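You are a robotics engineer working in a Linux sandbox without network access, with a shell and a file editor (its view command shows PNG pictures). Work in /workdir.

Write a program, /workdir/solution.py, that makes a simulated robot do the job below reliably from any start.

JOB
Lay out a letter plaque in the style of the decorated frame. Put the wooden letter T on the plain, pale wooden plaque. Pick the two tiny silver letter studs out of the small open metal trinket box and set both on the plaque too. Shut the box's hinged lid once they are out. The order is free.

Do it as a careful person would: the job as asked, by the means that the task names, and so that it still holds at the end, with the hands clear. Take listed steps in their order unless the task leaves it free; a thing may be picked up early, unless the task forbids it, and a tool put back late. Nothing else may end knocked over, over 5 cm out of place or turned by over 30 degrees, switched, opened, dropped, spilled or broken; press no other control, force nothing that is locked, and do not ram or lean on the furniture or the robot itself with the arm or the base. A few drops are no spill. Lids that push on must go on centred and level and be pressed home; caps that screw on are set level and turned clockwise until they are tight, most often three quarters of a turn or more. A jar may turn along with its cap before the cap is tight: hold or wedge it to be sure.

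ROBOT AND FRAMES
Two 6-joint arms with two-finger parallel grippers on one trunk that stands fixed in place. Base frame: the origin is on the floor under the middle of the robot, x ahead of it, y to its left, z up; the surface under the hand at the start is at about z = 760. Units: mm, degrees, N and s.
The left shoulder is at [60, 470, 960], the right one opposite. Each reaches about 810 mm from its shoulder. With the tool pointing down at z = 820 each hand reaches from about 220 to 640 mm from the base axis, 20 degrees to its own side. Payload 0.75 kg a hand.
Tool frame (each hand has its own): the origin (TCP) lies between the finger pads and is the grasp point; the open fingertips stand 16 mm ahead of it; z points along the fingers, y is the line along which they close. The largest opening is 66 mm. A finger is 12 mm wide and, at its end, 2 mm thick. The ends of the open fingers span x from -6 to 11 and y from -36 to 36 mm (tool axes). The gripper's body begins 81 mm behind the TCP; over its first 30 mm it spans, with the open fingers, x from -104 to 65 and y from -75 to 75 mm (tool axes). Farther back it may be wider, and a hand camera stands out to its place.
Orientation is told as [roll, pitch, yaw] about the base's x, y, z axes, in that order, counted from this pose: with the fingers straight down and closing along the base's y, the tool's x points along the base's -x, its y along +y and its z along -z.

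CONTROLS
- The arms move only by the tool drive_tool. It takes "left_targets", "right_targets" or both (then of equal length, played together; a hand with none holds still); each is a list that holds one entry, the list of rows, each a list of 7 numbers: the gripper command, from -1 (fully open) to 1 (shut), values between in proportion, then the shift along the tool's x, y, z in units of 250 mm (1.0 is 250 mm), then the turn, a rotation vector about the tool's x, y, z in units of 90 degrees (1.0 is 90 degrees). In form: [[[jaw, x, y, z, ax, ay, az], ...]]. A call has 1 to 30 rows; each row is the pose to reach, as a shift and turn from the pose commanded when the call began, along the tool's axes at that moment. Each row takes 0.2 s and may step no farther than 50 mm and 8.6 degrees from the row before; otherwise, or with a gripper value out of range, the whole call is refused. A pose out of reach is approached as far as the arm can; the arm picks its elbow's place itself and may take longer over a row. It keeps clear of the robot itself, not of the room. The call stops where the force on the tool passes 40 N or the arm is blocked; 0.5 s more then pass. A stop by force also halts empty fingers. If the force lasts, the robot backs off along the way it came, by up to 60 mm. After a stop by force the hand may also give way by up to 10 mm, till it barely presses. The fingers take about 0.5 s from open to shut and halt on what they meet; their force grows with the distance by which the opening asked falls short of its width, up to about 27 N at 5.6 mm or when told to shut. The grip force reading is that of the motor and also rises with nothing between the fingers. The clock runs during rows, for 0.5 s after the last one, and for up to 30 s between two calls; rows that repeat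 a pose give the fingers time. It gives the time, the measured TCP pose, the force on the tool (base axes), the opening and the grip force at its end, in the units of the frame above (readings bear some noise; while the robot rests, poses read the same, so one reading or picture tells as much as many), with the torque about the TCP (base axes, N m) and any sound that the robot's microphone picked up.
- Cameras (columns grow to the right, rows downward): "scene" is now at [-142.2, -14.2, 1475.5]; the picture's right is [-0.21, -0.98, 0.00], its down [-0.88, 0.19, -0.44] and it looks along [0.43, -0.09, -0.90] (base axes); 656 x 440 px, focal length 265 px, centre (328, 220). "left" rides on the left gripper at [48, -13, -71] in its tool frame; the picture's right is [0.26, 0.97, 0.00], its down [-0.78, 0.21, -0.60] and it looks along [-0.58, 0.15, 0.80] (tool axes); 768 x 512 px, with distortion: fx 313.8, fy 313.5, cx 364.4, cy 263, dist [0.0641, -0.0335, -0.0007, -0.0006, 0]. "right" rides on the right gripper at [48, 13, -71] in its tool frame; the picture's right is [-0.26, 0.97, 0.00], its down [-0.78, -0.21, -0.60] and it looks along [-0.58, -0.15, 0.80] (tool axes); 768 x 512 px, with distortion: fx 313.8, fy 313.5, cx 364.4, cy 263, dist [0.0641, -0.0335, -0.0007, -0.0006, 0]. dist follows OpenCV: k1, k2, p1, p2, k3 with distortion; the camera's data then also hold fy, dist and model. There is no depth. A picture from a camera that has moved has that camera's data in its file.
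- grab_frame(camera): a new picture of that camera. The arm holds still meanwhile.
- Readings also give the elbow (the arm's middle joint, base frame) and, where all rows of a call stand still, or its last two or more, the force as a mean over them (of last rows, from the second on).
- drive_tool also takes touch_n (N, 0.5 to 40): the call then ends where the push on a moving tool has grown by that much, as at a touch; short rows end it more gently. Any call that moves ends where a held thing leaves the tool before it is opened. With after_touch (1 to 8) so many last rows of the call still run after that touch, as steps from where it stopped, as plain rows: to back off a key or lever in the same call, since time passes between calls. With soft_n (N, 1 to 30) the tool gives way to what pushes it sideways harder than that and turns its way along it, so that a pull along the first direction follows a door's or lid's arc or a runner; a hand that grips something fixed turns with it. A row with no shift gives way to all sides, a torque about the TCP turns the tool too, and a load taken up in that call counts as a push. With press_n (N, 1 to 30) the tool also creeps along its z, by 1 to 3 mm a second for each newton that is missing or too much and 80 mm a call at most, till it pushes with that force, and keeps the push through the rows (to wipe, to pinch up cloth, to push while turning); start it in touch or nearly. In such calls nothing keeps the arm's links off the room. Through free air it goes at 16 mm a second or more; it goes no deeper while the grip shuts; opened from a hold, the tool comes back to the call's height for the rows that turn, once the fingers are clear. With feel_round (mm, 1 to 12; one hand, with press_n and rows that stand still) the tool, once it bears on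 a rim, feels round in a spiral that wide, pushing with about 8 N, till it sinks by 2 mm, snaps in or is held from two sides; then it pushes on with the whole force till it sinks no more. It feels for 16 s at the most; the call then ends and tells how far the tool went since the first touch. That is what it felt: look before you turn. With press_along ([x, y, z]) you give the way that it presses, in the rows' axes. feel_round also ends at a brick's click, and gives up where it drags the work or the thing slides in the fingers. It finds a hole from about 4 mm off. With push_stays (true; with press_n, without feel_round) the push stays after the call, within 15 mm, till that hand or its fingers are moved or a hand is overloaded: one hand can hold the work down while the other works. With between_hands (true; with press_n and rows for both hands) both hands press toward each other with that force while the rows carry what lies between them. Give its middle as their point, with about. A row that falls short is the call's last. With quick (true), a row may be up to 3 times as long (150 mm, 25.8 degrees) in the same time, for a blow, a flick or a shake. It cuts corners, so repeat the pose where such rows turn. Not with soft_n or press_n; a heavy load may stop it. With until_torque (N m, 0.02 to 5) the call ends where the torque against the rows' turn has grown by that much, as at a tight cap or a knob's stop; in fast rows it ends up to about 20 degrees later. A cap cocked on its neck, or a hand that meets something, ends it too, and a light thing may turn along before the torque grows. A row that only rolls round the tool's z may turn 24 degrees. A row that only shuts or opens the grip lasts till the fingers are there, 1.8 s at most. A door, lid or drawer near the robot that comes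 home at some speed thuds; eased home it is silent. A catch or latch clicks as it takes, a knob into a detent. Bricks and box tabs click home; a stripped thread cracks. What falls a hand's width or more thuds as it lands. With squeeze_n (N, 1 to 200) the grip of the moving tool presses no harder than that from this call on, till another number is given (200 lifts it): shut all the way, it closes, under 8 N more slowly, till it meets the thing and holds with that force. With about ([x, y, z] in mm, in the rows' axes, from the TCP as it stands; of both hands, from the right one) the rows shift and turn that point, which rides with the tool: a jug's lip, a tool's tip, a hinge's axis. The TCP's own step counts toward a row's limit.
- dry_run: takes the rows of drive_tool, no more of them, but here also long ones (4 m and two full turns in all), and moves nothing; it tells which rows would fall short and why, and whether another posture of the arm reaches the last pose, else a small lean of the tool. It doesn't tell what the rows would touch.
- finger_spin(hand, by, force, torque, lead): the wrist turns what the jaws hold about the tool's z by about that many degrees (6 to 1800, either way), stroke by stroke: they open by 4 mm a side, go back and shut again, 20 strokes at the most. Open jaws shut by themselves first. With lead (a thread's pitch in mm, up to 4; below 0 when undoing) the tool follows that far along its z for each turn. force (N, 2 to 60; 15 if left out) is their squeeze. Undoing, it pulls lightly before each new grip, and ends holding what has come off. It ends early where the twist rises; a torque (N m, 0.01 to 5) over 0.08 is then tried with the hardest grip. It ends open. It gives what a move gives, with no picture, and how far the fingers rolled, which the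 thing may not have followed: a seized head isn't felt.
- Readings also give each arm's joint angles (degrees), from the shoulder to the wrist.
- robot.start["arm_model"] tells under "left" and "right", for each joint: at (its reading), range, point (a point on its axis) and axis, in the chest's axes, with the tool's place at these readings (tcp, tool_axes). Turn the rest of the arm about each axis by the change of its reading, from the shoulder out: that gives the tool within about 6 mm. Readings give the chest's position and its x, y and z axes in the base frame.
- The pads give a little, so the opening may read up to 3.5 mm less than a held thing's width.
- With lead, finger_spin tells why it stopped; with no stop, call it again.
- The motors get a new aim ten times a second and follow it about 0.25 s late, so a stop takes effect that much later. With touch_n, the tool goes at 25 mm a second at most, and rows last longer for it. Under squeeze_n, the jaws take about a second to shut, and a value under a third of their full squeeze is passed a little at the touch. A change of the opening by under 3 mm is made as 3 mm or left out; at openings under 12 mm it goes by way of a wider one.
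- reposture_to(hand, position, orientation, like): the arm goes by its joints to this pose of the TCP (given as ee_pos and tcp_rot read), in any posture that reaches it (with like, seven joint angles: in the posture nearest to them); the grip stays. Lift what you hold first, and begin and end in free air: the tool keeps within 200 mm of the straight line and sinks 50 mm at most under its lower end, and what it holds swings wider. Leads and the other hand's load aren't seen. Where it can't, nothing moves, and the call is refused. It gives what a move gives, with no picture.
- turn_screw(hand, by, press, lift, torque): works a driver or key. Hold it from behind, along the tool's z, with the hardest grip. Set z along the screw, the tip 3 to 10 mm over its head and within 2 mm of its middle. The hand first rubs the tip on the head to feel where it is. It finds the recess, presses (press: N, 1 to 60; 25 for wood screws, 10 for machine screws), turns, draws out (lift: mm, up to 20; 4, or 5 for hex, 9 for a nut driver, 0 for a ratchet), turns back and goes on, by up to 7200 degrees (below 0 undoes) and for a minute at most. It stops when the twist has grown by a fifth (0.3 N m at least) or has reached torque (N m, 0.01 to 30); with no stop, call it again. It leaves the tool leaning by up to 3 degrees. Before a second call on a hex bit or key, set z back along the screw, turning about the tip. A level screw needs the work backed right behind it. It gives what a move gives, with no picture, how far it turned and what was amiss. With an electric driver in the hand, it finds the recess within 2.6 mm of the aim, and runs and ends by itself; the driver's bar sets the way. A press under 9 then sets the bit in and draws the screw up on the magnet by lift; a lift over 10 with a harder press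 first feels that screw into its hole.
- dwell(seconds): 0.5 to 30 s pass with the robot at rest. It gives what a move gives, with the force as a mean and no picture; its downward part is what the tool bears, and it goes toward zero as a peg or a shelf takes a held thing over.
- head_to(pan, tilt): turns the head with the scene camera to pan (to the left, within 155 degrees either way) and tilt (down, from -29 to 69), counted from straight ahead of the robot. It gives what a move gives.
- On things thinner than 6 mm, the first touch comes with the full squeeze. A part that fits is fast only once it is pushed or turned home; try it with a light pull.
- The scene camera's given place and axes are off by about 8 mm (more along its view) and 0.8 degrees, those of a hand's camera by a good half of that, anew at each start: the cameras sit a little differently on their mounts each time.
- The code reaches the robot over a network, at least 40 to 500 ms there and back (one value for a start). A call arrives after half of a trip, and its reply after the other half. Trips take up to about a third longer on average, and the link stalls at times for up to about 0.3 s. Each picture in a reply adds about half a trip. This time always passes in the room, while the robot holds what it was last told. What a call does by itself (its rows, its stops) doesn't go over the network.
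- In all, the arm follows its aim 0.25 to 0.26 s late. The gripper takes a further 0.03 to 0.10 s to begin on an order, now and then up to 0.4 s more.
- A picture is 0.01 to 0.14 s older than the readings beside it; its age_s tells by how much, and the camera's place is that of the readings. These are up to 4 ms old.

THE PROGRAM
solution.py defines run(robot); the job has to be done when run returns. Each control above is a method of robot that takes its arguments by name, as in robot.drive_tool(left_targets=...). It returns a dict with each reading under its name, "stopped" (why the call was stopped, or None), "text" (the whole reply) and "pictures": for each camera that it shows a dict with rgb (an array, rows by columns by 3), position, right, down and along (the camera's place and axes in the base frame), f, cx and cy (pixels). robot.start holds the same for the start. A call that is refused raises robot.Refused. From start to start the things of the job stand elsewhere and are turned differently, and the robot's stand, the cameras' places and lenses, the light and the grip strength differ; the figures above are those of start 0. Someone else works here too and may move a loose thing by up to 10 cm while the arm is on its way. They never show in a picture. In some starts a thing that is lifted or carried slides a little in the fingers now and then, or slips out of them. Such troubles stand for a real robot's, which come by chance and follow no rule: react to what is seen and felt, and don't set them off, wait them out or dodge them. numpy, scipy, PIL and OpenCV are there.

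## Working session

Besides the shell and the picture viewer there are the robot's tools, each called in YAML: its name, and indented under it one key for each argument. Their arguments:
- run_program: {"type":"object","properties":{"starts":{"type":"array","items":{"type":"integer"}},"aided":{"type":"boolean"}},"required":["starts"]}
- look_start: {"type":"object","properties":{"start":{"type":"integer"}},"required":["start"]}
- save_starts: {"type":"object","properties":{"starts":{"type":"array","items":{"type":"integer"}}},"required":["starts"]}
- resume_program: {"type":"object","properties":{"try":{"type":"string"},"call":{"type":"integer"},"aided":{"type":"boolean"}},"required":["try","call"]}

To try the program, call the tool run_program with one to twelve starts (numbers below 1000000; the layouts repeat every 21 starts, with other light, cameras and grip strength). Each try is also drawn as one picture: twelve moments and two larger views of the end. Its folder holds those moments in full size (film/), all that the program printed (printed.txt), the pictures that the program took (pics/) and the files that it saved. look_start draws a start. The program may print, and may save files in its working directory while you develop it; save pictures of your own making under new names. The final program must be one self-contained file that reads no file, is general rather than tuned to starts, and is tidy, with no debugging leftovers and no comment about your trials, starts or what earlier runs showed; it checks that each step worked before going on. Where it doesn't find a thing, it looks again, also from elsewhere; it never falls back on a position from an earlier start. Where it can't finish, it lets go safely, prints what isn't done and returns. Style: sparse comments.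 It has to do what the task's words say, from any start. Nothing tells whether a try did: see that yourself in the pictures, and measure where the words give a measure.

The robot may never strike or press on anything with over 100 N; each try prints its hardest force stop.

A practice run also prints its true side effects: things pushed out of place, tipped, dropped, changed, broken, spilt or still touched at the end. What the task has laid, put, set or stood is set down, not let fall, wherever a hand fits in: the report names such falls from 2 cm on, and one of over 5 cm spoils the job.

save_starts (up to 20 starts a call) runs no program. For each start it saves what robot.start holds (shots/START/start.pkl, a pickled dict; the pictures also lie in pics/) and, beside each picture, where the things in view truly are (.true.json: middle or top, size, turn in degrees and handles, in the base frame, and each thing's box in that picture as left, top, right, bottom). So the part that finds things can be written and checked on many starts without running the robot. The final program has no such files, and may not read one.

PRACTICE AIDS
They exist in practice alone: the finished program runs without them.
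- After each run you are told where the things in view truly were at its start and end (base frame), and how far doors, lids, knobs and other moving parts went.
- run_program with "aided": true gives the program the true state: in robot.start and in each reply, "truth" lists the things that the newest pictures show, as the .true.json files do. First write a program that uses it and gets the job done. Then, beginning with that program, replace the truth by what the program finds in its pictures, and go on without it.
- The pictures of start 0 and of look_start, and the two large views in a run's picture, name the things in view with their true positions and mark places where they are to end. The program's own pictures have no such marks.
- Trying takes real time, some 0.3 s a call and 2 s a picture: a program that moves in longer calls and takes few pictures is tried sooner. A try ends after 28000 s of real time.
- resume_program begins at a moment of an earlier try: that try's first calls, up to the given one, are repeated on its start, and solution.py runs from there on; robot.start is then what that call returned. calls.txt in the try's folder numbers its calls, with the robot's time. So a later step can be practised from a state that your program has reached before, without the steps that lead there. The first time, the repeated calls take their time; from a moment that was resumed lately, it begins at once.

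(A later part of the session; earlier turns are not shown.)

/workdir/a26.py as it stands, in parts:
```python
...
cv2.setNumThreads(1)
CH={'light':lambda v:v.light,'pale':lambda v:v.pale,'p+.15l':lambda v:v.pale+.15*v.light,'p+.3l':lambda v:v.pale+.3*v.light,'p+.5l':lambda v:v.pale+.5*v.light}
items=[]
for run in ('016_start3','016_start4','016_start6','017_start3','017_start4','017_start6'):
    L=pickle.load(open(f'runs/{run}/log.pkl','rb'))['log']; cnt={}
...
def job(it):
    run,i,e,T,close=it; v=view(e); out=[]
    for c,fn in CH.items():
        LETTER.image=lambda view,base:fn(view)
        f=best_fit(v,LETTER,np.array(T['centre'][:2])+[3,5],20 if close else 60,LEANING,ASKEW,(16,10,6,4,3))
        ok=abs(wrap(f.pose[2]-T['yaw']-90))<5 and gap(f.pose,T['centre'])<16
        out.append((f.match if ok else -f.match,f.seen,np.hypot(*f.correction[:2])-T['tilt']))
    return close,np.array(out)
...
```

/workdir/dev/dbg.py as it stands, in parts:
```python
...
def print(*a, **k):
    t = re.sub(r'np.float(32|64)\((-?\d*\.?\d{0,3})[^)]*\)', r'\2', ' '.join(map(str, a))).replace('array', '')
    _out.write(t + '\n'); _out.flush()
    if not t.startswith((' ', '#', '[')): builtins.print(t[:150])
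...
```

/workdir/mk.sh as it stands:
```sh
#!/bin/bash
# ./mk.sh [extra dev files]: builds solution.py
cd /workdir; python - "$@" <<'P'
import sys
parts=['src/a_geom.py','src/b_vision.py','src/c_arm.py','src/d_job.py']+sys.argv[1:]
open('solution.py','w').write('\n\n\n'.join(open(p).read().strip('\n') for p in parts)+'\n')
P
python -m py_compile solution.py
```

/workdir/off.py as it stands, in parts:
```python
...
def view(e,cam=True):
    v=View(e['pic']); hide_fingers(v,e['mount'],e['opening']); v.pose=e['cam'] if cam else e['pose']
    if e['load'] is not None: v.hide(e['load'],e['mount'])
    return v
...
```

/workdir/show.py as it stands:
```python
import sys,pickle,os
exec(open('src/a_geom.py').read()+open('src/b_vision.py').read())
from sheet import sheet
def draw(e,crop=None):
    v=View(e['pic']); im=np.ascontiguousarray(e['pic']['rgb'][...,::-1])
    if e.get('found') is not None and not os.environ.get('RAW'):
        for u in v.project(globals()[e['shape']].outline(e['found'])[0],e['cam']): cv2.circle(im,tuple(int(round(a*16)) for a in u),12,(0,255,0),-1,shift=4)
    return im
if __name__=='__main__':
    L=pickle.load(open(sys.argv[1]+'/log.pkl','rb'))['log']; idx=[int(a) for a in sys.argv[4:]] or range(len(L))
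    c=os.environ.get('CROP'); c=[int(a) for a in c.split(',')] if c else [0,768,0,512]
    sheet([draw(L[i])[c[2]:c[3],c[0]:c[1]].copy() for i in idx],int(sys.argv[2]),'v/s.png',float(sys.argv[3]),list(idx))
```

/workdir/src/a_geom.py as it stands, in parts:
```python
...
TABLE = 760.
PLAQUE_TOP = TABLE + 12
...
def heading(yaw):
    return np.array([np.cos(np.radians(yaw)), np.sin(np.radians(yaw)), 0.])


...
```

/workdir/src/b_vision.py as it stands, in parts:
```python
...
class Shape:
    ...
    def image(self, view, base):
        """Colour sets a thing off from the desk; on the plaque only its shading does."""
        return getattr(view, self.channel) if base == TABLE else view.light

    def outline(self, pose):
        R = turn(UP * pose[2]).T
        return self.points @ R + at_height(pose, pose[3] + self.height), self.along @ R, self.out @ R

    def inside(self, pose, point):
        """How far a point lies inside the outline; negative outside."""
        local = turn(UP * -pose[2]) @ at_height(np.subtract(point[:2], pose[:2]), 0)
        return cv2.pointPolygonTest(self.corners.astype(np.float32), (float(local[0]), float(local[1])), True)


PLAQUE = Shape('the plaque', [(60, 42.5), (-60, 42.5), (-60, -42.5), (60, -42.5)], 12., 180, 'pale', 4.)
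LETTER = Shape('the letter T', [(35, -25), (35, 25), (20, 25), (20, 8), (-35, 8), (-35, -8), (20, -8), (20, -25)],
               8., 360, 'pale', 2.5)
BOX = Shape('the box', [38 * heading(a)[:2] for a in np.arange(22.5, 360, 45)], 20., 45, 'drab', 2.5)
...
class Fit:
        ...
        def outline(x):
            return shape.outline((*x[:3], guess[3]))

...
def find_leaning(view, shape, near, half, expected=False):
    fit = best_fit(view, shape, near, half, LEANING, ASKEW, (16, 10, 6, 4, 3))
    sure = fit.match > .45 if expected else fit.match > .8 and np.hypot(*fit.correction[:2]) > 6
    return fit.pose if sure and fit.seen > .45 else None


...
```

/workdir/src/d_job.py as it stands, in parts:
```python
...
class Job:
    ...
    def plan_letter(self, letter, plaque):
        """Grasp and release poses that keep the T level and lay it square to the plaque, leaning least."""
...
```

run_program:
  starts: [3,4,11,13]
  aided: true

```text
start 3: the program ran to its end; ended at 377 s after 190 calls; force stops 0; side effects: none; picture: runs/018_start3/film.png
truly, at the start (base frame, mm): wooden letter T middle [359.0, 224.0, 764.0], turned 130.0 degrees; wooden plaque middle [339.0, 87.0, 766.0], turned 53.0 degrees; letter stud middle [436.0, -36.0, 771.0], turned -90.0 degrees; letter stud middle [428.0, -61.0, 771.0], turned -90.0 degrees; trinket box lid middle [459.0, -5.0, 816.0], turned to 105.0 degrees (shut 0.0, open 105.0); trinket box middle [440.0, -50.0, 770.0], turned -90.0 degrees; hole press lever middle [566.0, -310.0, 895.0], turned to -0.0 degrees (shut 0.0, open 30.0); chipboard scrap middle [540.0, -101.0, 761.0], turned -65.0 degrees; chipboard scrap middle [532.0, -230.0, 761.0], turned -20.0 degrees; self-adhesive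 rose middle [620.0, -180.0, 766.0], turned -16.0 degrees; hole press pin middle [615.0, -310.0, 830.0], slid to -0.0 (shut 0.0, open 22.0); waxed backing card middle [630.0, -158.0, 760.0], turned -98.0 degrees; self-adhesive rose middle [640.0, -135.0, 766.0], turned -53.0 degrees; chipboard scrap middle [601.0, 339.0, 761.0], turned -105.0 degrees; hole press middle [602.0, -310.0, 810.0], turned -90.0 degrees; ink pad middle [590.0, 430.0, 768.0], turned -90.0 degrees
truly, at the end (base frame, mm): wooden letter T middle [342.0, 86.0, 776.0], turned -126.0 degrees; wooden plaque middle [343.0, 91.0, 766.0], turned 53.0 degrees; letter stud middle [436.0, -36.0, 771.0], turned -90.0 degrees; letter stud middle [428.0, -61.0, 771.0], turned -90.0 degrees; trinket box lid middle [459.0, -5.0, 816.0], turned to 105.0 degrees (shut 0.0, open 105.0); hole press lever middle [566.0, -310.0, 895.0], turned to -0.0 degrees (shut 0.0, open 30.0); embosser crank middle [543.0, -590.0, 872.0], turned to 0.0 degrees (shut 0.0, open 720.0); ink pad middle [590.0, 430.0, 768.0], turned -90.0 degrees; rubber stamp middle [550.0, 540.0, 774.0], turned -90.0 degrees; hole press pin middle [615.0, -310.0, 830.0], slid to -0.0 (shut 0.0, open 22.0); right desk drawer middle [431.0, -450.0, 653.0], slid to 0.0 (shut 0.0, open 320.0); chipboard scrap middle [532.0, -230.0, 761.0], turned -20.0 degrees; chipboard scrap middle [601.0, 339.0, 761.0], turned -105.0 degrees; embosser bed middle [625.0, -528.0, 798.0], slid to 0.0 (shut 0.0, open 120.0); rubber stamp middle [605.0, 540.0, 774.0], turned -85.0 degrees; hole press middle [602.0, -310.0, 810.0], turned -90.0 degrees
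truly, parts that move: trinket box lid turns from 0 (shut) to 105 (open) degrees: 105 at the start, 105 to 105 on the way, 105 at the end; hole press lever turns from 0 (shut) to 30 (open) degrees: -0 at the start, -0 to -0 on the way, -0 at the end; hole press pin slides from 0 (shut) to 22 (open) mm: -0 at the start, -0 to -0 on the way, -0 at the end; embosser crank turns from 0 (shut) to 720 (open) degrees: 0 at the start, 0 to 0 on the way, 0 at the end; right desk drawer slides from 0 (shut) to 320 (open) mm: 0 at the start, 0 to 0 on the way, 0 at the end; embosser bed slides from 0 (shut) to 120 (open) mm: 0 at the start, 0 to 0 on the way, 0 at the end; embosser roller turns from 0 (shut) to 360 (open) degrees: -0 at the start, -0 to -0 on the way, -0 at the end; middle desk drawer slides from 0 (shut) to 320 (open) mm: 0 at the start, 0 to 0 on the way, 0 at the end
PLAN [366.4 233.3 220.6 760. ] (0, 36)
INJECTED left 17 [366.6 175.8 793.8]
Setback: it slipped out of the fingers
PLAN [370.9 184.1  45.1 768.5] (0, 36)
INJECTED left 23 [355.3 190.4 798.3]
Setback: it slipped out of the fingers
PLAN [356.6 200.2 242.4 768.5] (0, 36)
INJECTED left 3 [370.6 156.  792.2]
Setback: it slipped out of the fingers
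PLAN [391.4 166.9 304.  768.5] (-22, 36)
INJECTED left 9 [373.1 158.5 795.3]
Setback: it slipped out of the fingers
PLAN [391.3 173.6  53.4 768.5] (0, 36)
Done.

start 4: the program ran to its end; ended at 374 s after 197 calls; force stops 0; side effects: none; picture: runs/018_start4/film.png
truly, at the start (base frame, mm): wooden letter T middle [441.0, 177.0, 764.0], turned -155.0 degrees; wooden plaque middle [368.0, 41.0, 766.0], turned 6.0 degrees; letter stud middle [386.0, -86.0, 771.0], turned -90.0 degrees; letter stud middle [378.0, -111.0, 771.0], turned -90.0 degrees; trinket box lid middle [409.0, -55.0, 816.0], turned to 105.0 degrees (shut 0.0, open 105.0); trinket box middle [390.0, -100.0, 770.0], turned -90.0 degrees; chipboard scrap middle [490.0, -151.0, 761.0], turned -65.0 degrees; hole press lever middle [516.0, -360.0, 895.0], turned to -0.0 degrees (shut 0.0, open 30.0); chipboard scrap middle [482.0, -280.0, 761.0], turned -20.0 degrees; self-adhesive rose middle [570.0, -230.0, 766.0], turned -16.0 degrees; waxed backing card middle [580.0, -208.0, 760.0], turned -98.0 degrees; self-adhesive rose middle [590.0, -185.0, 766.0], turned -53.0 degrees; hole press pin middle [565.0, -360.0, 830.0], slid to -0.0 (shut 0.0, open 22.0); hole press middle [552.0, -360.0, 810.0], turned -90.0 degrees; chipboard scrap middle [551.0, 289.0, 761.0], turned -105.0 degrees; sequin pot lid middle [643.0, 2.0, 778.0], turned -90.0 degrees
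truly, at the end (base frame, mm): wooden letter T middle [373.0, 32.0, 776.0], turned -174.0 degrees; wooden plaque middle [371.0, 36.0, 766.0], turned 6.0 degrees; letter stud middle [386.0, -86.0, 771.0], turned -90.0 degrees; letter stud middle [378.0, -111.0, 771.0], turned -90.0 degrees; trinket box lid middle [409.0, -55.0, 816.0], turned to 105.0 degrees (shut 0.0, open 105.0); hole press lever middle [516.0, -360.0, 895.0], turned to -0.0 degrees (shut 0.0, open 30.0); rubber stamp middle [500.0, 490.0, 774.0], turned -90.0 degrees; embosser crank middle [493.0, -640.0, 872.0], turned to 0.0 degrees (shut 0.0, open 720.0); hole press pin middle [565.0, -360.0, 830.0], slid to -0.0 (shut 0.0, open 22.0); ink pad middle [540.0, 380.0, 768.0], turned -90.0 degrees; chipboard scrap middle [482.0, -280.0, 761.0], turned -20.0 degrees; rubber stamp middle [555.0, 490.0, 774.0], turned -85.0 degrees; hole press middle [552.0, -360.0, 810.0], turned -90.0 degrees; chipboard scrap middle [551.0, 289.0, 761.0], turned -105.0 degrees; right desk drawer middle [381.0, -500.0, 653.0], slid to 0.0 (shut 0.0, open 320.0); embosser bed middle [575.0, -578.0, 798.0], slid to 0.0 (shut 0.0, open 120.0)
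truly, parts that move: trinket box lid turns from 0 (shut) to 105 (open) degrees: 105 at the start, 105 to 105 on the way, 105 at the end; hole press lever turns from 0 (shut) to 30 (open) degrees: -0 at the start, -0 to -0 on the way, -0 at the end; hole press pin slides from 0 (shut) to 22 (open) mm: -0 at the start, -0 to -0 on the way, -0 at the end; embosser crank turns from 0 (shut) to 720 (open) degrees: 0 at the start, 0 to 0 on the way, 0 at the end; embosser bed slides from 0 (shut) to 120 (open) mm: 0 at the start, 0 to 0 on the way, 0 at the end; embosser roller turns from 0 (shut) to 360 (open) degrees: -0 at the start, -0 to -0 on the way, -0 at the end; roller yoke slides from 0 (shut) to 3 (open) mm: -0 at the start, -0 to -0 on the way, -0 at the end; right desk drawer slides from 0 (shut) to 320 (open) mm: 0 at the start, 0 to 0 on the way, 0 at the end
PLAN [438.7 182.4 294.5 760. ] (0, 36)
INJECTED left 10 [413.9 103.8 795.2]
Setback: it slipped out of the fingers
PLAN [410.3 110.5  58.7 768.5] (0, 36)
Setback: the letter T is not where it was
PLAN [440.  189.9  48.6 760. ] (0, 36)
INJECTED left 18 [407.6 112.3 794.9]
Setback: it slipped out of the fingers
PLAN [404.2 113.8 204.6 768.5] (-22, 36)
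INJECTED left -1 [374.6  87.3 796.6]
Setback: it slipped out of the fingers
PLAN [354.1  77.2 209.  772. ] (0, 36)
INJECTED left 25 [421.1 119.6 795.8]
Setback: it slipped out of the fingers
PLAN [419.5 124.1   4.9 760. ] (0, 36)
Done.

start 11: the program ran to its end; ended at 344 s after 170 calls; force stops 0; side effects: none; picture: runs/018_start11/film.png
truly, at the start (base frame, mm): wooden letter T middle [373.0, 117.0, 764.0], turned -113.0 degrees; wooden plaque middle [461.0, -33.0, 766.0], turned -3.0 degrees; letter stud middle [486.0, -186.0, 771.0], turned -90.0 degrees; letter stud middle [478.0, -211.0, 771.0], turned -90.0 degrees; trinket box lid middle [509.0, -155.0, 816.0], turned to 105.0 degrees (shut 0.0, open 105.0); trinket box middle [490.0, -200.0, 770.0], turned -90.0 degrees; hole press lever middle [616.0, -460.0, 895.0], turned to -0.0 degrees (shut 0.0, open 30.0); chipboard scrap middle [590.0, -251.0, 761.0], turned -65.0 degrees; chipboard scrap middle [582.0, -380.0, 761.0], turned -20.0 degrees; hole press pin middle [665.0, -460.0, 830.0], slid to -0.0 (shut 0.0, open 22.0); self-adhesive rose middle [670.0, -330.0, 766.0], turned -16.0 degrees; waxed backing card middle [680.0, -308.0, 760.0], turned -98.0 degrees; self-adhesive rose middle [690.0, -285.0, 766.0], turned -53.0 degrees; hole press middle [652.0, -460.0, 810.0], turned -90.0 degrees; middle desk drawer middle [481.0, -50.0, 653.0], slid to 0.0 (shut 0.0, open 320.0); chipboard scrap middle [651.0, 189.0, 761.0], turned -105.0 degrees
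truly, at the end (base frame, mm): wooden letter T middle [451.0, 28.0, 771.0], turned -53.0 degrees; wooden plaque middle [463.0, -37.0, 766.0], turned -3.0 degrees; letter stud middle [486.0, -186.0, 771.0], turned -90.0 degrees; letter stud middle [478.0, -211.0, 771.0], turned -90.0 degrees; trinket box lid middle [509.0, -155.0, 816.0], turned to 105.0 degrees (shut 0.0, open 105.0); hole press lever middle [616.0, -460.0, 895.0], turned to -0.0 degrees (shut 0.0, open 30.0); trinket box middle [490.0, -200.0, 770.0], turned -90.0 degrees; chipboard scrap middle [582.0, -380.0, 761.0], turned -20.0 degrees; rubber stamp middle [600.0, 390.0, 774.0], turned -90.0 degrees; hole press pin middle [665.0, -460.0, 830.0], slid to -0.0 (shut 0.0, open 22.0); left desk drawer middle [482.0, 500.0, 653.0], slid to 0.0 (shut 0.0, open 320.0); chipboard scrap middle [590.0, -251.0, 761.0], turned -65.0 degrees; rubber stamp middle [655.0, 390.0, 774.0], turned -85.0 degrees; ink pad middle [640.0, 280.0, 768.0], turned -90.0 degrees; hole press middle [652.0, -460.0, 810.0], turned -90.0 degrees
truly, parts that move: trinket box lid turns from 0 (shut) to 105 (open) degrees: 105 at the start, 105 to 105 on the way, 105 at the end; hole press lever turns from 0 (shut) to 30 (open) degrees: -0 at the start, -0 to -0 on the way, -0 at the end; hole press pin slides from 0 (shut) to 22 (open) mm: -0 at the start, -0 to -0 on the way, -0 at the end; middle desk drawer slides from 0 (shut) to 320 (open) mm: 0 at the start, 0 to 0 on the way, 0 at the end; left desk drawer slides from 0 (shut) to 320 (open) mm: 0 at the start, 0 to 0 on the way, 0 at the end; right desk drawer slides from 0 (shut) to 320 (open) mm: 0 at the start, 0 to 0 on the way, 0 at the end
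PLAN [380.1 117.7 338.8 760. ] (0, 36)
INJECTED left 18 [446.4  32.1 791.5]
Setback: it slipped out of the fingers
PLAN [437.3  33.   13.3 760. ] (0, 25)
INJECTED left 11 [433.4  24.7 797.7]
Setback: it slipped out of the fingers
PLAN [424.3  37.  344.5 768.5] (-22, 36)
INJECTED left 3 [442.8  12.3 794.8]
Setback: it slipped out of the fingers
Setback: the letter T is out of reach
Setback: the letter T is out of reach
Setback: the letter T is out of reach
Setback: the letter T is out of reach
Setback: the letter T is out of reach
Setback: the letter T is out of reach
Setback: the letter T is out of reach
Setback: the letter T is out of reach
Setback: the letter T is out of reach
Setback: the letter T is out of reach
Setback: the letter T is out of reach
Setback: the letter T is out of reach
Setback: the letter T is out of reach
Not done

start 13: the program ran to its end; ended at 608 s after 311 calls; force stops 0; side effects: none; picture: runs/018_start13/film.png
truly, at the start (base frame, mm): wooden letter T middle [412.0, 191.0, 764.0], turned 36.0 degrees; wooden plaque middle [359.0, 27.0, 766.0], turned 58.0 degrees; letter stud middle [386.0, -86.0, 771.0], turned -90.0 degrees; letter stud middle [378.0, -111.0, 771.0], turned -90.0 degrees; trinket box lid middle [409.0, -55.0, 816.0], turned to 105.0 degrees (shut 0.0, open 105.0); hole press lever middle [516.0, -360.0, 895.0], turned to -0.0 degrees (shut 0.0, open 30.0); trinket box middle [390.0, -100.0, 770.0], turned -90.0 degrees; pink craft mat middle [608.0, 50.0, 761.0], turned -103.0 degrees; chipboard scrap middle [551.0, 289.0, 761.0], turned -105.0 degrees; hole press pin middle [565.0, -360.0, 830.0], slid to -0.0 (shut 0.0, open 22.0); chipboard scrap middle [482.0, -280.0, 761.0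], turned -20.0 degrees; chipboard scrap middle [490.0, -151.0, 761.0], turned -65.0 degrees; self-adhesive rose middle [570.0, -230.0, 766.0], turned -16.0 degrees; hole press middle [552.0, -360.0, 810.0], turned -90.0 degrees; ink pad middle [540.0, 380.0, 768.0], turned -90.0 degrees; chipboard scrap middle [616.0, 303.0, 761.0], turned -40.0 degrees
truly, at the end (base frame, mm): wooden letter T middle [365.0, 107.0, 773.0], turned -52.0 degrees; wooden plaque middle [360.0, 25.0, 766.0], turned 58.0 degrees; letter stud middle [386.0, -86.0, 771.0], turned -90.0 degrees; letter stud middle [378.0, -111.0, 771.0], turned -90.0 degrees; trinket box lid middle [409.0, -55.0, 816.0], turned to 105.0 degrees (shut 0.0, open 105.0); hole press lever middle [516.0, -360.0, 895.0], turned to -0.0 degrees (shut 0.0, open 30.0); rubber stamp middle [500.0, 490.0, 774.0], turned -90.0 degrees; embosser crank middle [493.0, -640.0, 872.0], turned to 0.0 degrees (shut 0.0, open 720.0); ink pad middle [540.0, 380.0, 768.0], turned -90.0 degrees; hole press pin middle [565.0, -360.0, 830.0], slid to -0.0 (shut 0.0, open 22.0); rubber stamp middle [555.0, 490.0, 774.0], turned -85.0 degrees; hole press middle [552.0, -360.0, 810.0], turned -90.0 degrees; chipboard scrap middle [551.0, 289.0, 761.0], turned -105.0 degrees; right desk drawer middle [381.0, -500.0, 653.0], slid to 0.0 (shut 0.0, open 320.0); embosser bed middle [575.0, -578.0, 798.0], slid to 0.0 (shut 0.0, open 120.0); embosser roller middle [575.0, -640.0, 820.0], turned to -0.0 degrees (shut 0.0, open 360.0)
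truly, parts that move: trinket box lid turns from 0 (shut) to 105 (open) degrees: 105 at the start, 105 to 105 on the way, 105 at the end; hole press lever turns from 0 (shut) to 30 (open) degrees: -0 at the start, -0 to -0 on the way, -0 at the end; hole press pin slides from 0 (shut) to 22 (open) mm: -0 at the start, -0 to -0 on the way, -0 at the end; embosser crank turns from 0 (shut) to 720 (open) degrees: 0 at the start, 0 to 0 on the way, 0 at the end; embosser bed slides from 0 (shut) to 120 (open) mm: 0 at the start, 0 to 0 on the way, 0 at the end; embosser roller turns from 0 (shut) to 360 (open) degrees: -0 at the start, -0 to -0 on the way, -0 at the end; left desk drawer slides from 0 (shut) to 320 (open) mm: 0 at the start, 0 to 0 on the way, 0 at the end; right desk drawer slides from 0 (shut) to 320 (open) mm: 0 at the start, 0 to 0 on the way, 0 at the end
PLAN [426.7 189.3 125.1 760. ] (0, 36)
INJECTED left 23 [402.  108.1 797.5]
Setback: it slipped out of the fingers
PLAN [411.  115.  192.8 768.5] (0, 36)
Setback: the letter T is not where it was
PLAN [408.2 114.7 192.7 768.5] (0, 36)
INJECTED left 2 [394.3  83.1 798.6]
Setback: it slipped out of the fingers
PLAN [396.4  83.5 116.9 768.5] (0, 25)
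INJECTED left 15 [394.2  98.4 797.3]
Setback: it slipped out of the fingers
PLAN [394.7 106.   69.7 768.5] (0, 36)
INJECTED left 5 [376.  101.  798.1]
Setback: it slipped out of the fingers
PLAN [376.1 105.4  37.  768.5] (0, 25)
Setback: the letter T is not where it was
PLAN [377.1 104.5  37.  768.5] (0, 25)
Setback: the letter T is not where it was
PLAN [375.2 108.1  37.  768.5] (0, 25)
Setback: the letter T is not where it was
PLAN [376.1 105.6  37.1 768.5] (0, 25)
Setback: the letter T is not where it was
PLAN [377.  104.7  36.9 768.5] (0, 25)
Setback: the letter T is not where it was
PLAN [375.2 108.3  37.1 768.5] (0, 25)
Setback: the letter T is not where it was
PLAN [375.8 105.9  37.2 768.5] (0, 25)
Setback: a finger landed on the letter T
PLAN [376.9 104.6  37.4 768.5] (0, 25)
Setback: the letter T is not where it was
PLAN [376.6 107.4  37.4 768.5] (0, 25)
Setback: the letter T is not where it was
PLAN [376.7 105.4  37.7 768.5] (0, 25)
Setback: the letter T is not where it was
PLAN [377.4 104.5  37.4 768.5] (0, 25)
Setback: the letter T is not where it was
Not done
```

```bash
cd /workdir && grep -h "fit\|INJ\|PLAN\|Setback: [ta]\|touch\|grip 0\|see LETTER" runs/018_start13/dbg.txt | cut -c1-128 | sed -n '9,14p;38,56p'; cat a19.py; N=$(grep -B1 "not where" runs/018_start13/dbg.txt | grep -o '^#[0-9]*' | tr -d '#' | head -4 | xargs); echo $N; RAW=1 python show.py runs/018_start13 2 0.7 $N
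```

```text
#9 fit 772.0 [410.4  27.7  57.4 772. ] [-0.  0.  0.] 0.36 1.0 [([397.0, 115.0, 769.0], 194.0, 17)]
#10 fit 768.5 [411.  115.  192.8 768.5] [16.5  0.4  2.1] 1.0 1.0 [([397.0, 115.0, 769.0], 194.0, 17)]
PLAN [411.  115.  192.8 768.5] (0, 36)
#11 fit 768.5 [408.2 115.4 305.2 768.5] [27.9 -5.9  0.4] 0.2 0.89 [([397.0, 115.0, 769.0], 194.0, 17)]
Setback: the letter T is not where it was
#12 fit 772.0 [410.2  28.8  57.4 772. ] [-0.  0. -0.] 0.38 1.0 [([397.0, 115.0, 769.0], 194.0, 17)]
#24 fit 772.0 [410.5  27.3  56.9 772. ] [-0.  0. -0.] 0.38 1.0 [([365.0, 108.0, 773.0], 38.0, 16)]
#25 fit 768.5 [376.1 105.4  37.  768.5] [  7.8 -11.2  -2.6] 1.0 1.0 [([365.0, 108.0, 773.0], 38.0, 16)]
PLAN [376.1 105.4  37.  768.5] (0, 25)
#26 fit 768.5 [374.5 104.7  35.8 768.5] [ 7.5 -9.6 -4.5] 0.88 0.84 [([365.0, 108.0, 773.0], 38.0, 16)]
#27 fit 768.5 [375.  106.3  23.9 768.5] [15.3 -3.1 -2.2] 0.32 0.77 [([365.0, 108.0, 773.0], 38.0, 16)]
Setback: the letter T is not where it was
#28 fit 772.0 [373.6 101.3  37.  772. ] [ 0. -0. -0.] 0.56 1.0 [([365.0, 108.0, 773.0], 38.0, 16)]
#29 fit 768.5 [377.1 104.5  37.  768.5] [  9.1 -11.5  -2.1] 1.0 1.0 [([365.0, 108.0, 773.0], 38.0, 16)]
PLAN [377.1 104.5  37.  768.5] (0, 25)
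#30 fit 768.5 [376.5 106.   36.6 768.5] [  9.5 -12.4  -1.1] 0.94 0.84 [([365.0, 108.0, 773.0], 38.0, 16)]
#31 fit 768.5 [374.5 105.1  29.8 768.5] [11.5 -6.6 -3.7] 0.42 0.74 [([365.0, 108.0, 773.0], 38.0, 16)]
Setback: the letter T is not where it was
#32 fit 772.0 [371.  103.6  35.6 772. ] [ 0. -0. -0.] 0.55 1.0 [([365.0, 108.0, 773.0], 38.0, 16)]
#33 fit 768.5 [375.2 108.1  37.  768.5] [  8.  -12.8  -1.5] 1.0 1.0 [([365.0, 108.0, 773.0], 38.0, 16)]
PLAN [375.2 108.1  37.  768.5] (0, 25)
#34 fit 768.5 [373.8 105.4  36.3 768.5] [  7.7 -10.1  -5.2] 0.9 0.88 [([365.0, 108.0, 773.0], 38.0, 16)]
#35 fit 768.5 [373.7 106.5  21.4 768.5] [16.1 -4.5 -2.8] 0.32 0.75 [([365.0, 108.0, 773.0], 38.0, 16)]
Setback: the letter T is not where it was
#36 fit 772.0 [410.   27.9  57.  772. ] [-0.  0.  0.] 0.39 1.0 [([365.0, 108.0, 773.0], 38.0, 16)]
import pickle,json,glob,time
exec(open('solution.py').read())
np.set_printoptions(suppress=True,precision=0,linewidth=200)
class R: pass
for s in range(21):
    r=R(); r.start=pickle.load(open(f'shots/{s}/start.pkl','rb'))
    T={}
    for f in glob.glob(f'shots/{s}/**/*.true.json',recursive=True):
        d=json.load(open(f))
        if isinstance(d,dict): d=[v for v in d.values() if isinstance(v,list) and v and isinstance(v[0],dict)][0]
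        for t in d: T[t['name']]=t
    if 'wooden letter T' not in T: print(s,'no T'); continue
    j=Job(r)
    P,L,B=T['wooden plaque'],T['wooden letter T'],T['trinket box']
    j.where={PLAQUE:np.r_[P['centre'][:2],P['yaw'],TABLE],LETTER:np.r_[L['centre'][:2],L['yaw']+90,TABLE],BOX:np.r_[B['centre'][:2],67.5,TABLE]}
    t=time.time(); g,rel,hold=j.plan_letter(j.where[LETTER],j.where[PLAQUE]); t1=time.time()-t
    ang=wrap(rel[1]-g[1]+j.where[LETTER][2]-P['yaw'])
    j.where[LETTER]=np.r_[(rel[0]-hold*heading(P['yaw']+ang))[:2],P['yaw']+ang,PLAQUE_TOP]
    out=[]
    t=time.time()
    for k in range(2):
        p=j.plan_stud(); out.append(f'{turn(UP*-P["yaw"])@(p[0]-at_height(P["centre"],772))} ln{np.linalg.norm(p[2]):.0f} sw{j.right.twist(*p[:2]):.0f} room{clearance(p,21,j.obstacles([LETTER],j.studs)):.0f}'); j.studs.append(p[0])
    print(s,P['centre'][:2],L['centre'][:2],'lean %.0f ang %.0f hold %d slide %.0f room %.0f'%(np.linalg.norm(g[2]),ang,hold,gap(j.where[LETTER],P['centre']),clearance(rel,30,j.obstacles(),43)),*out,'%.1f %.1f'%(t1,time.time()-t))
11 27 31 35
```

View /workdir/v/s.png

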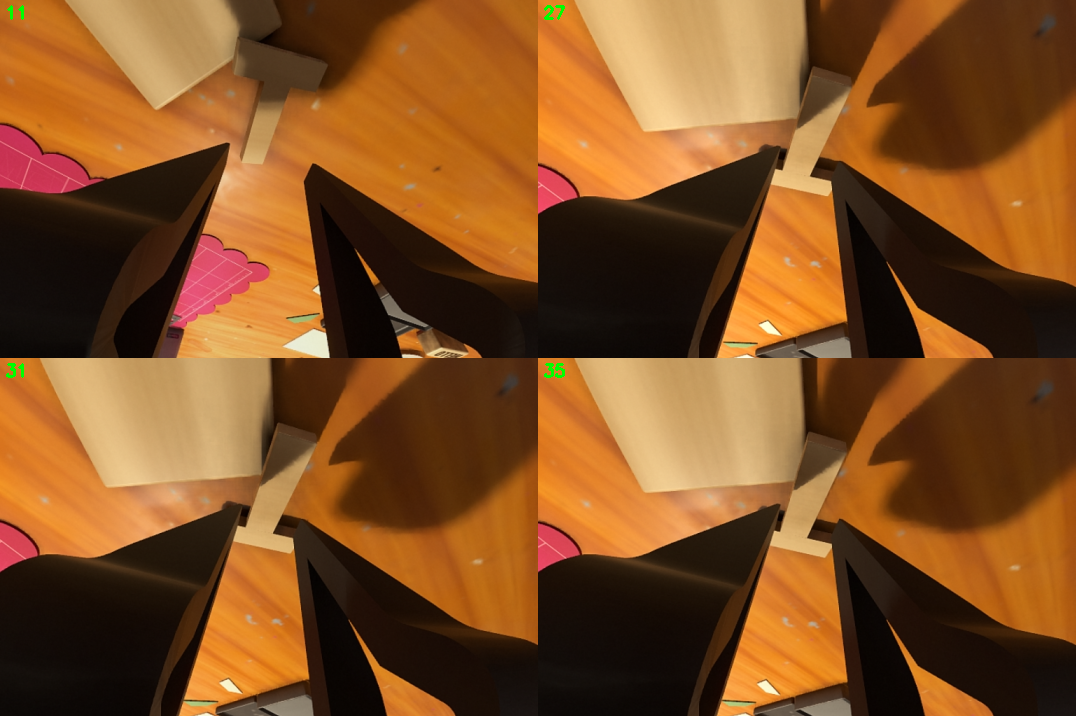

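```bash
cd /workdir && sed -i "s/for run in ('016_start3',/for run in ('018_start3','018_start4','018_start11','018_start13','016_start3',/; s/,'p+.3l':lambda v:v.pale+.3\*v.light,'p+.5l':lambda v:v.pale+.5\*v.light//; s/gap(f.pose,T\['centre'\])<16/gap(f.pose,T['centre'])<24/; s/Pool(6)/Pool(2)/; s/\[3,5\],20 if/[3,5],24 if/" a26.py && python a26.py; cat > a27.py <<'P'
import pickle,json,glob,time,sys
exec(open('src/a_geom.py').read()+open('src/b_vision.py').read()+open('src/c_arm.py').read()+open('src/d_job.py').read())
np.set_printoptions(suppress=True,precision=0,linewidth=200)
class R: pass
rng=np.random.default_rng(0); stat={'T':[], 'P':[]}
for s in range(21):
    r=R(); r.start=pickle.load(open(f'shots/{s}/start.pkl','rb'))
    T={}
    for f in glob.glob(f'shots/{s}/**/*.true.json',recursive=True):
        d=json.load(open(f))
        if isinstance(d,dict): d=[v for v in d.values() if isinstance(v,list) and v and isinstance(v[0],dict)][0]
        for t in d: T[t['name']]=t
    if 'wooden letter T' not in T: continue
    j=Job(r); P,L,B=T['wooden plaque'],T['wooden letter T'],T['trinket box']
    for which,shape in (('T',LETTER),('P',PLAQUE)):
        n=0
        while n<12:
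            j.where={PLAQUE:np.r_[P['centre'][:2],P['yaw'],TABLE],LETTER:np.r_[L['centre'][:2],L['yaw']+90,TABLE],BOX:np.r_[B['centre'][:2],67.5,TABLE]}
            j.where[shape][:3]+=rng.uniform(40,100)*heading(rng.uniform(0,360))+[0,0,rng.uniform(-25,25)]
            if max(PLAQUE.inside(j.where[PLAQUE],p) for p in np.vstack([LETTER.outline(j.where[LETTER])[0],BOX.outline(j.where[BOX])[0]]))>-10: continue
            n+=1
            try:
                g,rel,*_=j.plan_letter(j.where[LETTER],j.where[PLAQUE]); stat[which].append(np.linalg.norm(g[2]))
            except Failed: stat[which].append(99); print(s,which,j.where[LETTER][:3],j.where[PLAQUE][:3])
for k,v in stat.items(): v=np.array(v); print(k,len(v),'infeasible',(v==99).sum(),'lean>30',(v>30).sum(),'>20',(v>20).sum())
P
python a27.py
```

```text
close False 82
light [-0.21  0.88  0.91  0.93  0.93  0.93  0.93  0.93  0.94] tilt err [-3.54 -1.09  1.29]
pale [-0.64  0.76  0.78  0.79  0.85  0.86  0.86  0.88  0.88] tilt err [-4.22 -1.04  1.48]
p+.15l [0.85 0.86 0.88 0.88 0.89 0.9  0.9  0.9  0.91] tilt err [-3.62 -1.01  1.28]
close True 41
light [-0.36 -0.32 -0.32 -0.26 -0.25 -0.24 -0.21 -0.21  0.54] tilt err [-8.38 -2.04  9.91]
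pale [0.68 0.69 0.73 0.76 0.77 0.77 0.78 0.78 0.78] tilt err [-6.4  -3.35  2.14]
p+.15l [0.54 0.54 0.67 0.69 0.7  0.71 0.72 0.75 0.75] tilt err [-6.18 -2.59  0.81]
1 P [451. 223. 230.] [ 509.  -78. -117.]
2 P [451. 180.  96.] [500. -74.  54.]
12 T [585. 206. 257.] [349. 147.  99.]
T 252 infeasible 1 lean>30 1 >20 25
P 252 infeasible 2 lean>30 11 >20 22
```

```bash
cd /workdir && python - <<'P'
def sub(path, old, new):
    s=open(path).read(); assert s.count(old)==1,(path,old,s.count(old)); open(path,'w').write(s.replace(old,new))
sub('src/b_vision.py', 'if base == TABLE else view.light', 'if base < PLAQUE_TOP else view.light')
sub('src/b_vision.py', 'sure = fit.match > .45 if expected else fit.match > .8 and', 'sure = fit.match > .5 if expected else fit.match > .74 and')
P
./mk.sh dev/dbg.py dev/inject3.py
```

```text
(no output)
```

run_program:
  starts: [13,14,17]
  aided: true

```text
start 13: the program ran to its end; ended at 368 s after 204 calls; force stops 0; side effects: none; picture: runs/019_start13/film.png
truly, at the start (base frame, mm): wooden letter T middle [412.0, 191.0, 764.0], turned 36.0 degrees; wooden plaque middle [359.0, 27.0, 766.0], turned 58.0 degrees; letter stud middle [386.0, -86.0, 771.0], turned -90.0 degrees; letter stud middle [378.0, -111.0, 771.0], turned -90.0 degrees; trinket box lid middle [409.0, -55.0, 816.0], turned to 105.0 degrees (shut 0.0, open 105.0); hole press lever middle [516.0, -360.0, 895.0], turned to -0.0 degrees (shut 0.0, open 30.0); trinket box middle [390.0, -100.0, 770.0], turned -90.0 degrees; pink craft mat middle [608.0, 50.0, 761.0], turned -103.0 degrees; chipboard scrap middle [551.0, 289.0, 761.0], turned -105.0 degrees; hole press pin middle [565.0, -360.0, 830.0], slid to -0.0 (shut 0.0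, open 22.0); chipboard scrap middle [482.0, -280.0, 761.0], turned -20.0 degrees; chipboard scrap middle [490.0, -151.0, 761.0], turned -65.0 degrees; self-adhesive rose middle [570.0, -230.0, 766.0], turned -16.0 degrees; hole press middle [552.0, -360.0, 810.0], turned -90.0 degrees; ink pad middle [540.0, 380.0, 768.0], turned -90.0 degrees; chipboard scrap middle [616.0, 303.0, 761.0], turned -40.0 degrees
truly, at the end (base frame, mm): wooden letter T middle [362.0, 27.0, 776.0], turned 58.0 degrees; wooden plaque middle [361.0, 28.0, 766.0], turned 58.0 degrees; letter stud middle [386.0, -86.0, 771.0], turned -90.0 degrees; letter stud middle [378.0, -111.0, 771.0], turned -90.0 degrees; trinket box lid middle [409.0, -55.0, 816.0], turned to 105.0 degrees (shut 0.0, open 105.0); hole press lever middle [516.0, -360.0, 895.0], turned to -0.0 degrees (shut 0.0, open 30.0); rubber stamp middle [500.0, 490.0, 774.0], turned -90.0 degrees; embosser crank middle [493.0, -640.0, 872.0], turned to 0.0 degrees (shut 0.0, open 720.0); ink pad middle [540.0, 380.0, 768.0], turned -90.0 degrees; hole press pin middle [565.0, -360.0, 830.0], slid to -0.0 (shut 0.0, open 22.0); chipboard scrap middle [482.0, -280.0, 761.0], turned -20.0 degrees; rubber stamp middle [555.0, 490.0, 774.0], turned -85.0 degrees; hole press middle [552.0, -360.0, 810.0], turned -90.0 degrees; right desk drawer middle [381.0, -500.0, 653.0], slid to 0.0 (shut 0.0, open 320.0); embosser bed middle [575.0, -578.0, 798.0], slid to 0.0 (shut 0.0, open 120.0); roller yoke middle [575.0, -640.0, 842.0], slid to -0.0 (shut 0.0, open 3.0)
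truly, parts that move: trinket box lid turns from 0 (shut) to 105 (open) degrees: 105 at the start, 105 to 105 on the way, 105 at the end; hole press lever turns from 0 (shut) to 30 (open) degrees: -0 at the start, -0 to -0 on the way, -0 at the end; hole press pin slides from 0 (shut) to 22 (open) mm: -0 at the start, -0 to -0 on the way, -0 at the end; embosser crank turns from 0 (shut) to 720 (open) degrees: 0 at the start, 0 to 0 on the way, 0 at the end; embosser bed slides from 0 (shut) to 120 (open) mm: 0 at the start, 0 to 0 on the way, 0 at the end; embosser roller turns from 0 (shut) to 360 (open) degrees: -0 at the start, -0 to -0 on the way, -0 at the end; left desk drawer slides from 0 (shut) to 320 (open) mm: 0 at the start, 0 to 0 on the way, 0 at the end; roller yoke slides from 0 (shut) to 3 (open) mm: -0 at the start, -0 to -0 on the way, -0 at the end
PLAN [426.4 189.3 125.2 760. ] (0, 36)
INJECTED left 8 [400.5  90.8 795.8]
Setback: it slipped out of the fingers
PLAN [405.3  93.9 121.1 768.5] (0, 25)
INJECTED left 2 [374.3  99.4 797.7]
Setback: it slipped out of the fingers
PLAN [377.  106.3  58.5 768.5] (0, 36)
INJECTED left 25 [423.3  91.4 796.4]
Setback: it slipped out of the fingers
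PLAN [440.5 100.1 195.9 760. ] (0, 36)
Setback: the letter T is not where it was
PLAN [441.2 102.4 195.7 760. ] (0, 36)
INJECTED left 15 [379.2 111.4 798.5]
Setback: it slipped out of the fingers
PLAN [381.9 111.2 124.  768.5] (0, 25)
Done.

start 14: the program ran to its end; ended at 386 s after 194 calls; force stops 0; side effects: none; picture: runs/019_start14/film.png
truly, at the start (base frame, mm): wooden letter T middle [327.0, 164.0, 764.0], turned 68.0 degrees; wooden plaque middle [368.0, -52.0, 766.0], turned 0.0 degrees; letter stud middle [436.0, -136.0, 771.0], turned -90.0 degrees; letter stud middle [428.0, -161.0, 771.0], turned -90.0 degrees; trinket box lid middle [459.0, -105.0, 816.0], turned to 105.0 degrees (shut 0.0, open 105.0); trinket box middle [440.0, -150.0, 770.0], turned -90.0 degrees; chipboard scrap middle [540.0, -201.0, 761.0], turned -65.0 degrees; hole press lever middle [566.0, -410.0, 895.0], turned to -0.0 degrees (shut 0.0, open 30.0); chipboard scrap middle [532.0, -329.0, 761.0], turned -20.0 degrees; self-adhesive rose middle [620.0, -280.0, 766.0], turned -16.0 degrees; hole press pin middle [615.0, -410.0, 830.0], slid to -0.0 (shut 0.0, open 22.0); waxed backing card middle [630.0, -257.0, 760.0], turned -98.0 degrees; self-adhesive rose middle [640.0, -235.0, 766.0], turned -53.0 degrees; hole press middle [603.0, -410.0, 810.0], turned -90.0 degrees; chipboard scrap middle [601.0, 239.0, 761.0], turned -105.0 degrees; middle desk drawer middle [431.0, 0.0, 653.0], slid to 0.0 (shut 0.0, open 320.0)
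truly, at the end (base frame, mm): wooden letter T middle [362.0, -50.0, 776.0], turned 1.0 degrees; wooden plaque middle [361.0, -50.0, 766.0], turned 1.0 degrees; letter stud middle [436.0, -136.0, 771.0], turned -90.0 degrees; letter stud middle [428.0, -161.0, 771.0], turned -90.0 degrees; trinket box lid middle [459.0, -105.0, 816.0], turned to 105.0 degrees (shut 0.0, open 105.0); hole press lever middle [566.0, -410.0, 895.0], turned to -0.0 degrees (shut 0.0, open 30.0); rubber stamp middle [550.0, 440.0, 774.0], turned -90.0 degrees; chipboard scrap middle [532.0, -329.0, 761.0], turned -20.0 degrees; hole press pin middle [615.0, -410.0, 830.0], slid to -0.0 (shut 0.0, open 22.0); ink pad middle [590.0, 330.0, 768.0], turned -90.0 degrees; rubber stamp middle [605.0, 440.0, 774.0], turned -85.0 degrees; trinket box middle [440.0, -150.0, 770.0], turned -90.0 degrees; hole press middle [603.0, -410.0, 810.0], turned -90.0 degrees; right desk drawer middle [431.0, -550.0, 653.0], slid to 0.0 (shut 0.0, open 320.0); left desk drawer middle [431.0, 550.0, 653.0], slid to 0.0 (shut 0.0, open 320.0); chipboard scrap middle [540.0, -201.0, 761.0], turned -65.0 degrees
truly, parts that move: trinket box lid turns from 0 (shut) to 105 (open) degrees: 105 at the start, 105 to 105 on the way, 105 at the end; hole press lever turns from 0 (shut) to 30 (open) degrees: -0 at the start, -0 to -0 on the way, -0 at the end; hole press pin slides from 0 (shut) to 22 (open) mm: -0 at the start, -0 to -0 on the way, -0 at the end; middle desk drawer slides from 0 (shut) to 320 (open) mm: 0 at the start, 0 to 0 on the way, 0 at the end; embosser crank turns from 0 (shut) to 720 (open) degrees: 0 at the start, 0 to 0 on the way, 0 at the end; left desk drawer slides from 0 (shut)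 to 320 (open) mm: 0 at the start, 0 to 0 on the way, 0 at the end; right desk drawer slides from 0 (shut) to 320 (open) mm: 0 at the start, 0 to 0 on the way, 0 at the end
PLAN [330.5 180.  157.9 760. ] (0, 36)
INJECTED left 25 [363.5  31.4 793. ]
Setback: it slipped out of the fingers
PLAN [364.4  31.   24.1 760. ] (0, 36)
INJECTED left 7 [379.5   9.8 801. ]
Setback: it slipped out of the fingers
PLAN [368.8  23.3 241.5 768.5] (-22, 36)
INJECTED left 13 [353.1  17.9 798.2]
Setback: it slipped out of the fingers
PLAN [341.3  -6.1 243.7 772. ] (0, 36)
INJECTED left 0 [365.5   2.6 798.3]
Setback: it slipped out of the fingers
PLAN [366.6  16.7  52.7 768.5] (0, 25)
Done.

start 17: the program ran to its end; ended at 317 s after 184 calls; force stops 0; side effects: none; picture: runs/019_start17/film.png
truly, at the start (base frame, mm): wooden letter T middle [467.0, 201.0, 764.0], turned 20.0 degrees; wooden plaque middle [341.0, 10.0, 766.0], turned 1.0 degrees; letter stud middle [436.0, -136.0, 771.0], turned -90.0 degrees; letter stud middle [428.0, -161.0, 771.0], turned -90.0 degrees; trinket box lid middle [459.0, -105.0, 816.0], turned to 105.0 degrees (shut 0.0, open 105.0); hole press lever middle [566.0, -410.0, 895.0], turned to -0.0 degrees (shut 0.0, open 30.0); trinket box middle [440.0, -150.0, 770.0], turned -90.0 degrees; chipboard scrap middle [540.0, -201.0, 761.0], turned -65.0 degrees; chipboard scrap middle [532.0, -330.0, 761.0], turned -20.0 degrees; hole press pin middle [615.0, -410.0, 830.0], slid to -0.0 (shut 0.0, open 22.0); self-adhesive rose middle [620.0, -280.0, 766.0], turned -16.0 degrees; waxed backing card middle [630.0, -258.0, 760.0], turned -98.0 degrees; self-adhesive rose middle [640.0, -235.0, 766.0], turned -53.0 degrees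; hole press middle [602.0, -410.0, 810.0], turned -90.0 degrees; chipboard scrap middle [731.0, -314.0, 761.0], turned -130.0 degrees; pencil box lid middle [777.0, -198.0, 806.0], turned to -0.0 degrees (shut 0.0, open 100.0)
truly, at the end (base frame, mm): wooden letter T middle [346.0, 8.0, 776.0], turned -179.0 degrees; wooden plaque middle [347.0, 8.0, 766.0], turned 1.0 degrees; letter stud middle [436.0, -136.0, 771.0], turned -90.0 degrees; letter stud middle [428.0, -161.0, 771.0], turned -90.0 degrees; trinket box lid middle [459.0, -105.0, 816.0], turned to 105.0 degrees (shut 0.0, open 105.0); hole press lever middle [566.0, -410.0, 895.0], turned to -0.0 degrees (shut 0.0, open 30.0); rubber stamp middle [550.0, 440.0, 774.0], turned -90.0 degrees; chipboard scrap middle [532.0, -330.0, 761.0], turned -20.0 degrees; hole press pin middle [615.0, -410.0, 830.0], slid to -0.0 (shut 0.0, open 22.0); ink pad middle [590.0, 330.0, 768.0], turned -90.0 degrees; rubber stamp middle [605.0, 440.0, 774.0], turned -85.0 degrees; trinket box middle [440.0, -150.0, 770.0], turned -90.0 degrees; left desk drawer middle [432.0, 550.0, 653.0], slid to 0.0 (shut 0.0, open 320.0); hole press middle [602.0, -410.0, 810.0], turned -90.0 degrees; embosser crank middle [543.0, -690.0, 872.0], turned to 0.0 degrees (shut 0.0, open 720.0); chipboard scrap middle [540.0, -201.0, 761.0], turned -65.0 degrees
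truly, parts that move: trinket box lid turns from 0 (shut) to 105 (open) degrees: 105 at the start, 105 to 105 on the way, 105 at the end; hole press lever turns from 0 (shut) to 30 (open) degrees: -0 at the start, -0 to -0 on the way, -0 at the end; hole press pin slides from 0 (shut) to 22 (open) mm: -0 at the start, -0 to -0 on the way, -0 at the end; pencil box lid turns from 0 (shut) to 100 (open) degrees: -0 at the start, -0 to -0 on the way, -0 at the end; embosser crank turns from 0 (shut) to 720 (open) degrees: 0 at the start, 0 to 0 on the way, 0 at the end; right desk drawer slides from 0 (shut) to 320 (open) mm: 0 at the start, 0 to 0 on the way, 0 at the end; left desk drawer slides from 0 (shut) to 320 (open) mm: 0 at the start, 0 to 0 on the way, 0 at the end; middle desk drawer slides from 0 (shut) to 320 (open) mm: 0 at the start, 0 to 0 on the way, 0 at the end
PLAN [468.  180.5 110.  760. ] (0, 36)
INJECTED left 11 [386.3  48.8 794.3]
Setback: it slipped out of the fingers
PLAN [386.9  57.7 199.7 768.5] (-22, 36)
INJECTED left 19 [366.3  55.9 798.9]
Setback: it slipped out of the fingers
PLAN [341.4  55.4 216.3 768.5] (-22, 36)
INJECTED left 23 [366.1  60.7 796.9]
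Setback: it slipped out of the fingers
PLAN [336.4  51.9 242.7 768.5] (-22, 36)
INJECTED left -2 [353.5  35.3 794.7]
Setback: it slipped out of the fingers
PLAN [354.8  16.2 268.4 772. ] (0, 36)
Done.
```

```bash
cd /workdir && ./mk.sh && cp solution.py solution_v12.py && cp -r src src_v12 && python - <<'P'
import ast,re,collections
s=open('solution.py').read(); t=ast.parse(s)
names=[n.name for n in ast.walk(t) if isinstance(n,(ast.FunctionDef,ast.ClassDef))]
for n in t.body:
    if isinstance(n,ast.Assign): names+=[x.id for x in ast.walk(n.targets[0]) if isinstance(x,ast.Name)]
names+=list({n.attr for n in ast.walk(t) if isinstance(n,ast.Attribute) and isinstance(n.ctx,ast.Store)})
print('unused',[n for n in names if len(re.findall(r'\b'+n+r'\b',s))<2])
for f in ast.walk(t):
    if isinstance(f,ast.FunctionDef):
        st={n.id for n in ast.walk(f) if isinstance(n,ast.Name) and isinstance(n.ctx,ast.Store)}|{a.arg for a in f.args.args}
        ld={n.id for n in ast.walk(f) if isinstance(n,ast.Name) and isinstance(n.ctx,ast.Load)}
        if st-ld-{'_','self'}: print(f.name,st-ld-{'_','self'})
print(len(s.splitlines()),[(i+1,len(l)) for i,l in enumerate(s.splitlines()) if len(l)>120])
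P
grep -n "open(\|truth\|pickle\|print(" solution.py; grep -n "#" solution.py; diff src_v11/d_job.py src/d_job.py
```

```text
unused []
candidates {'score'}
1014 [(340, 122), (594, 121), (811, 123)]
990:                    print('Clearing the', arm.side, 'hand:', why)
999:                print('Setback:', why)
1014:    print('Not done: ' + '; '.join(job.undone()) if job.undone() else 'Done.')
18:LEANING = TABLE + 8.5  # about the middle of a thing that leans on the plaque's edge
21:LETTER_BALANCE = 8.6  # from the T's middle to its centre of mass
22:PINCH = np.array([2.5, 0., 16.2])  # middle of the fingertips, tool frame
24:STEADY = np.diag([.01, .01, .1]) ** 2  # the doubt about a camera that a fit is not to move
25:ASKEW = np.diag([15., 15., 4.]) ** 2  # the doubt that lets a fit follow a leaning thing
87:# ---------------------------------------------------------------- seeing
143:        # Colour ratios hardly change in shadow; the desk is a strong orange.
281:        blur = 1.8 ** 2  # px^2 a point; the errors along one side are not independent
381:# ---------------------------------------------------------------- moving
433:    TRAIL = np.array([.15, 1.2, .35, .1, .15, .15])  # degrees by which friction holds each joint back
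435:    REACH, WRIST = 566., 216.  # with a straighter elbow, friction reads as a large force
443:        self.load = None  # the hull of what is held, tool frame
651:# ---------------------------------------------------------------- the job
662:        self.studs = []  # those that lie well on the plaque
663:        self.partings = []  # where studs last left the hand
82c82
<         pose = arm.see(shape, was, 15)
---
>         pose = find_leaning(arm.look(), shape, was, 15, expected=True) if was[3] == LEANING else arm.see(shape, was, 15)
157,158c157
<         best = max((Fit(view, LETTER, guess, view.pose[0], STEADY, (5, 3, 3))
<                     for guess in candidates(view, LETTER, plaque, 85, PLAQUE_TOP, 4, 1.5)), key=lambda fit: fit.score)
---
>         best = best_fit(view, LETTER, plaque, 85, PLAQUE_TOP, STEADY, (5, 3, 3))
160c159
<         if best.score > .62 and PLAQUE.inside(plaque, best.pose) > -20:
---
>         if best.score > .62 and PLAQUE.inside(plaque, best.pose[:3] + LETTER_BALANCE * heading(best.pose[2])) > -3:
169a169,181
>     def find_letter(self, on_plaque):
>         """The T's pose: leaning on the plaque's edge after a fall, flat on the plaque, or on the desk."""
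>         near = self.where[LETTER]
>         if PLAQUE.inside(self.where[PLAQUE], near) > -LETTER.radius:
>             self.bring(self.left, near)
>             leaning = find_leaning(self.left.look(), LETTER, near, 60)
>             if leaning is not None:
>                 return leaning
>         if on_plaque is not None:
>             return on_plaque
>         near[3] = TABLE
>         return self.find(self.left, LETTER)
> 
173c185
<         beside, ahead = self.obstacles([PLAQUE] * int(letter[3] == TABLE)), self.obstacles(studs=self.studs)
---
>         beside, ahead = self.obstacles([PLAQUE] * int(letter[3] < PLAQUE_TOP)), self.obstacles(studs=self.studs)
186c198
<                     options.append((cost, grasp, release, hold))
---
>                     options.append((cost, grasp, release, hold, 36 if clearance(grasp, 36, beside) > 2 else 25))
194c206
<         letter = self.inspect(arm)[0]
---
>         on_plaque = self.inspect(arm)[0]
197,201c209,211
<         if letter is None:
<             self.where[LETTER][3] = TABLE
<             letter = self.find(arm, LETTER)
<         grasp, release, hold = self.plan_letter(letter, self.where[PLAQUE])
<         arm.set_grip(36)
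---
>         letter = self.where[LETTER] = self.find_letter(on_plaque)
>         grasp, release, hold, opening = self.plan_letter(letter, self.where[PLAQUE])
>         arm.set_grip(opening)
```

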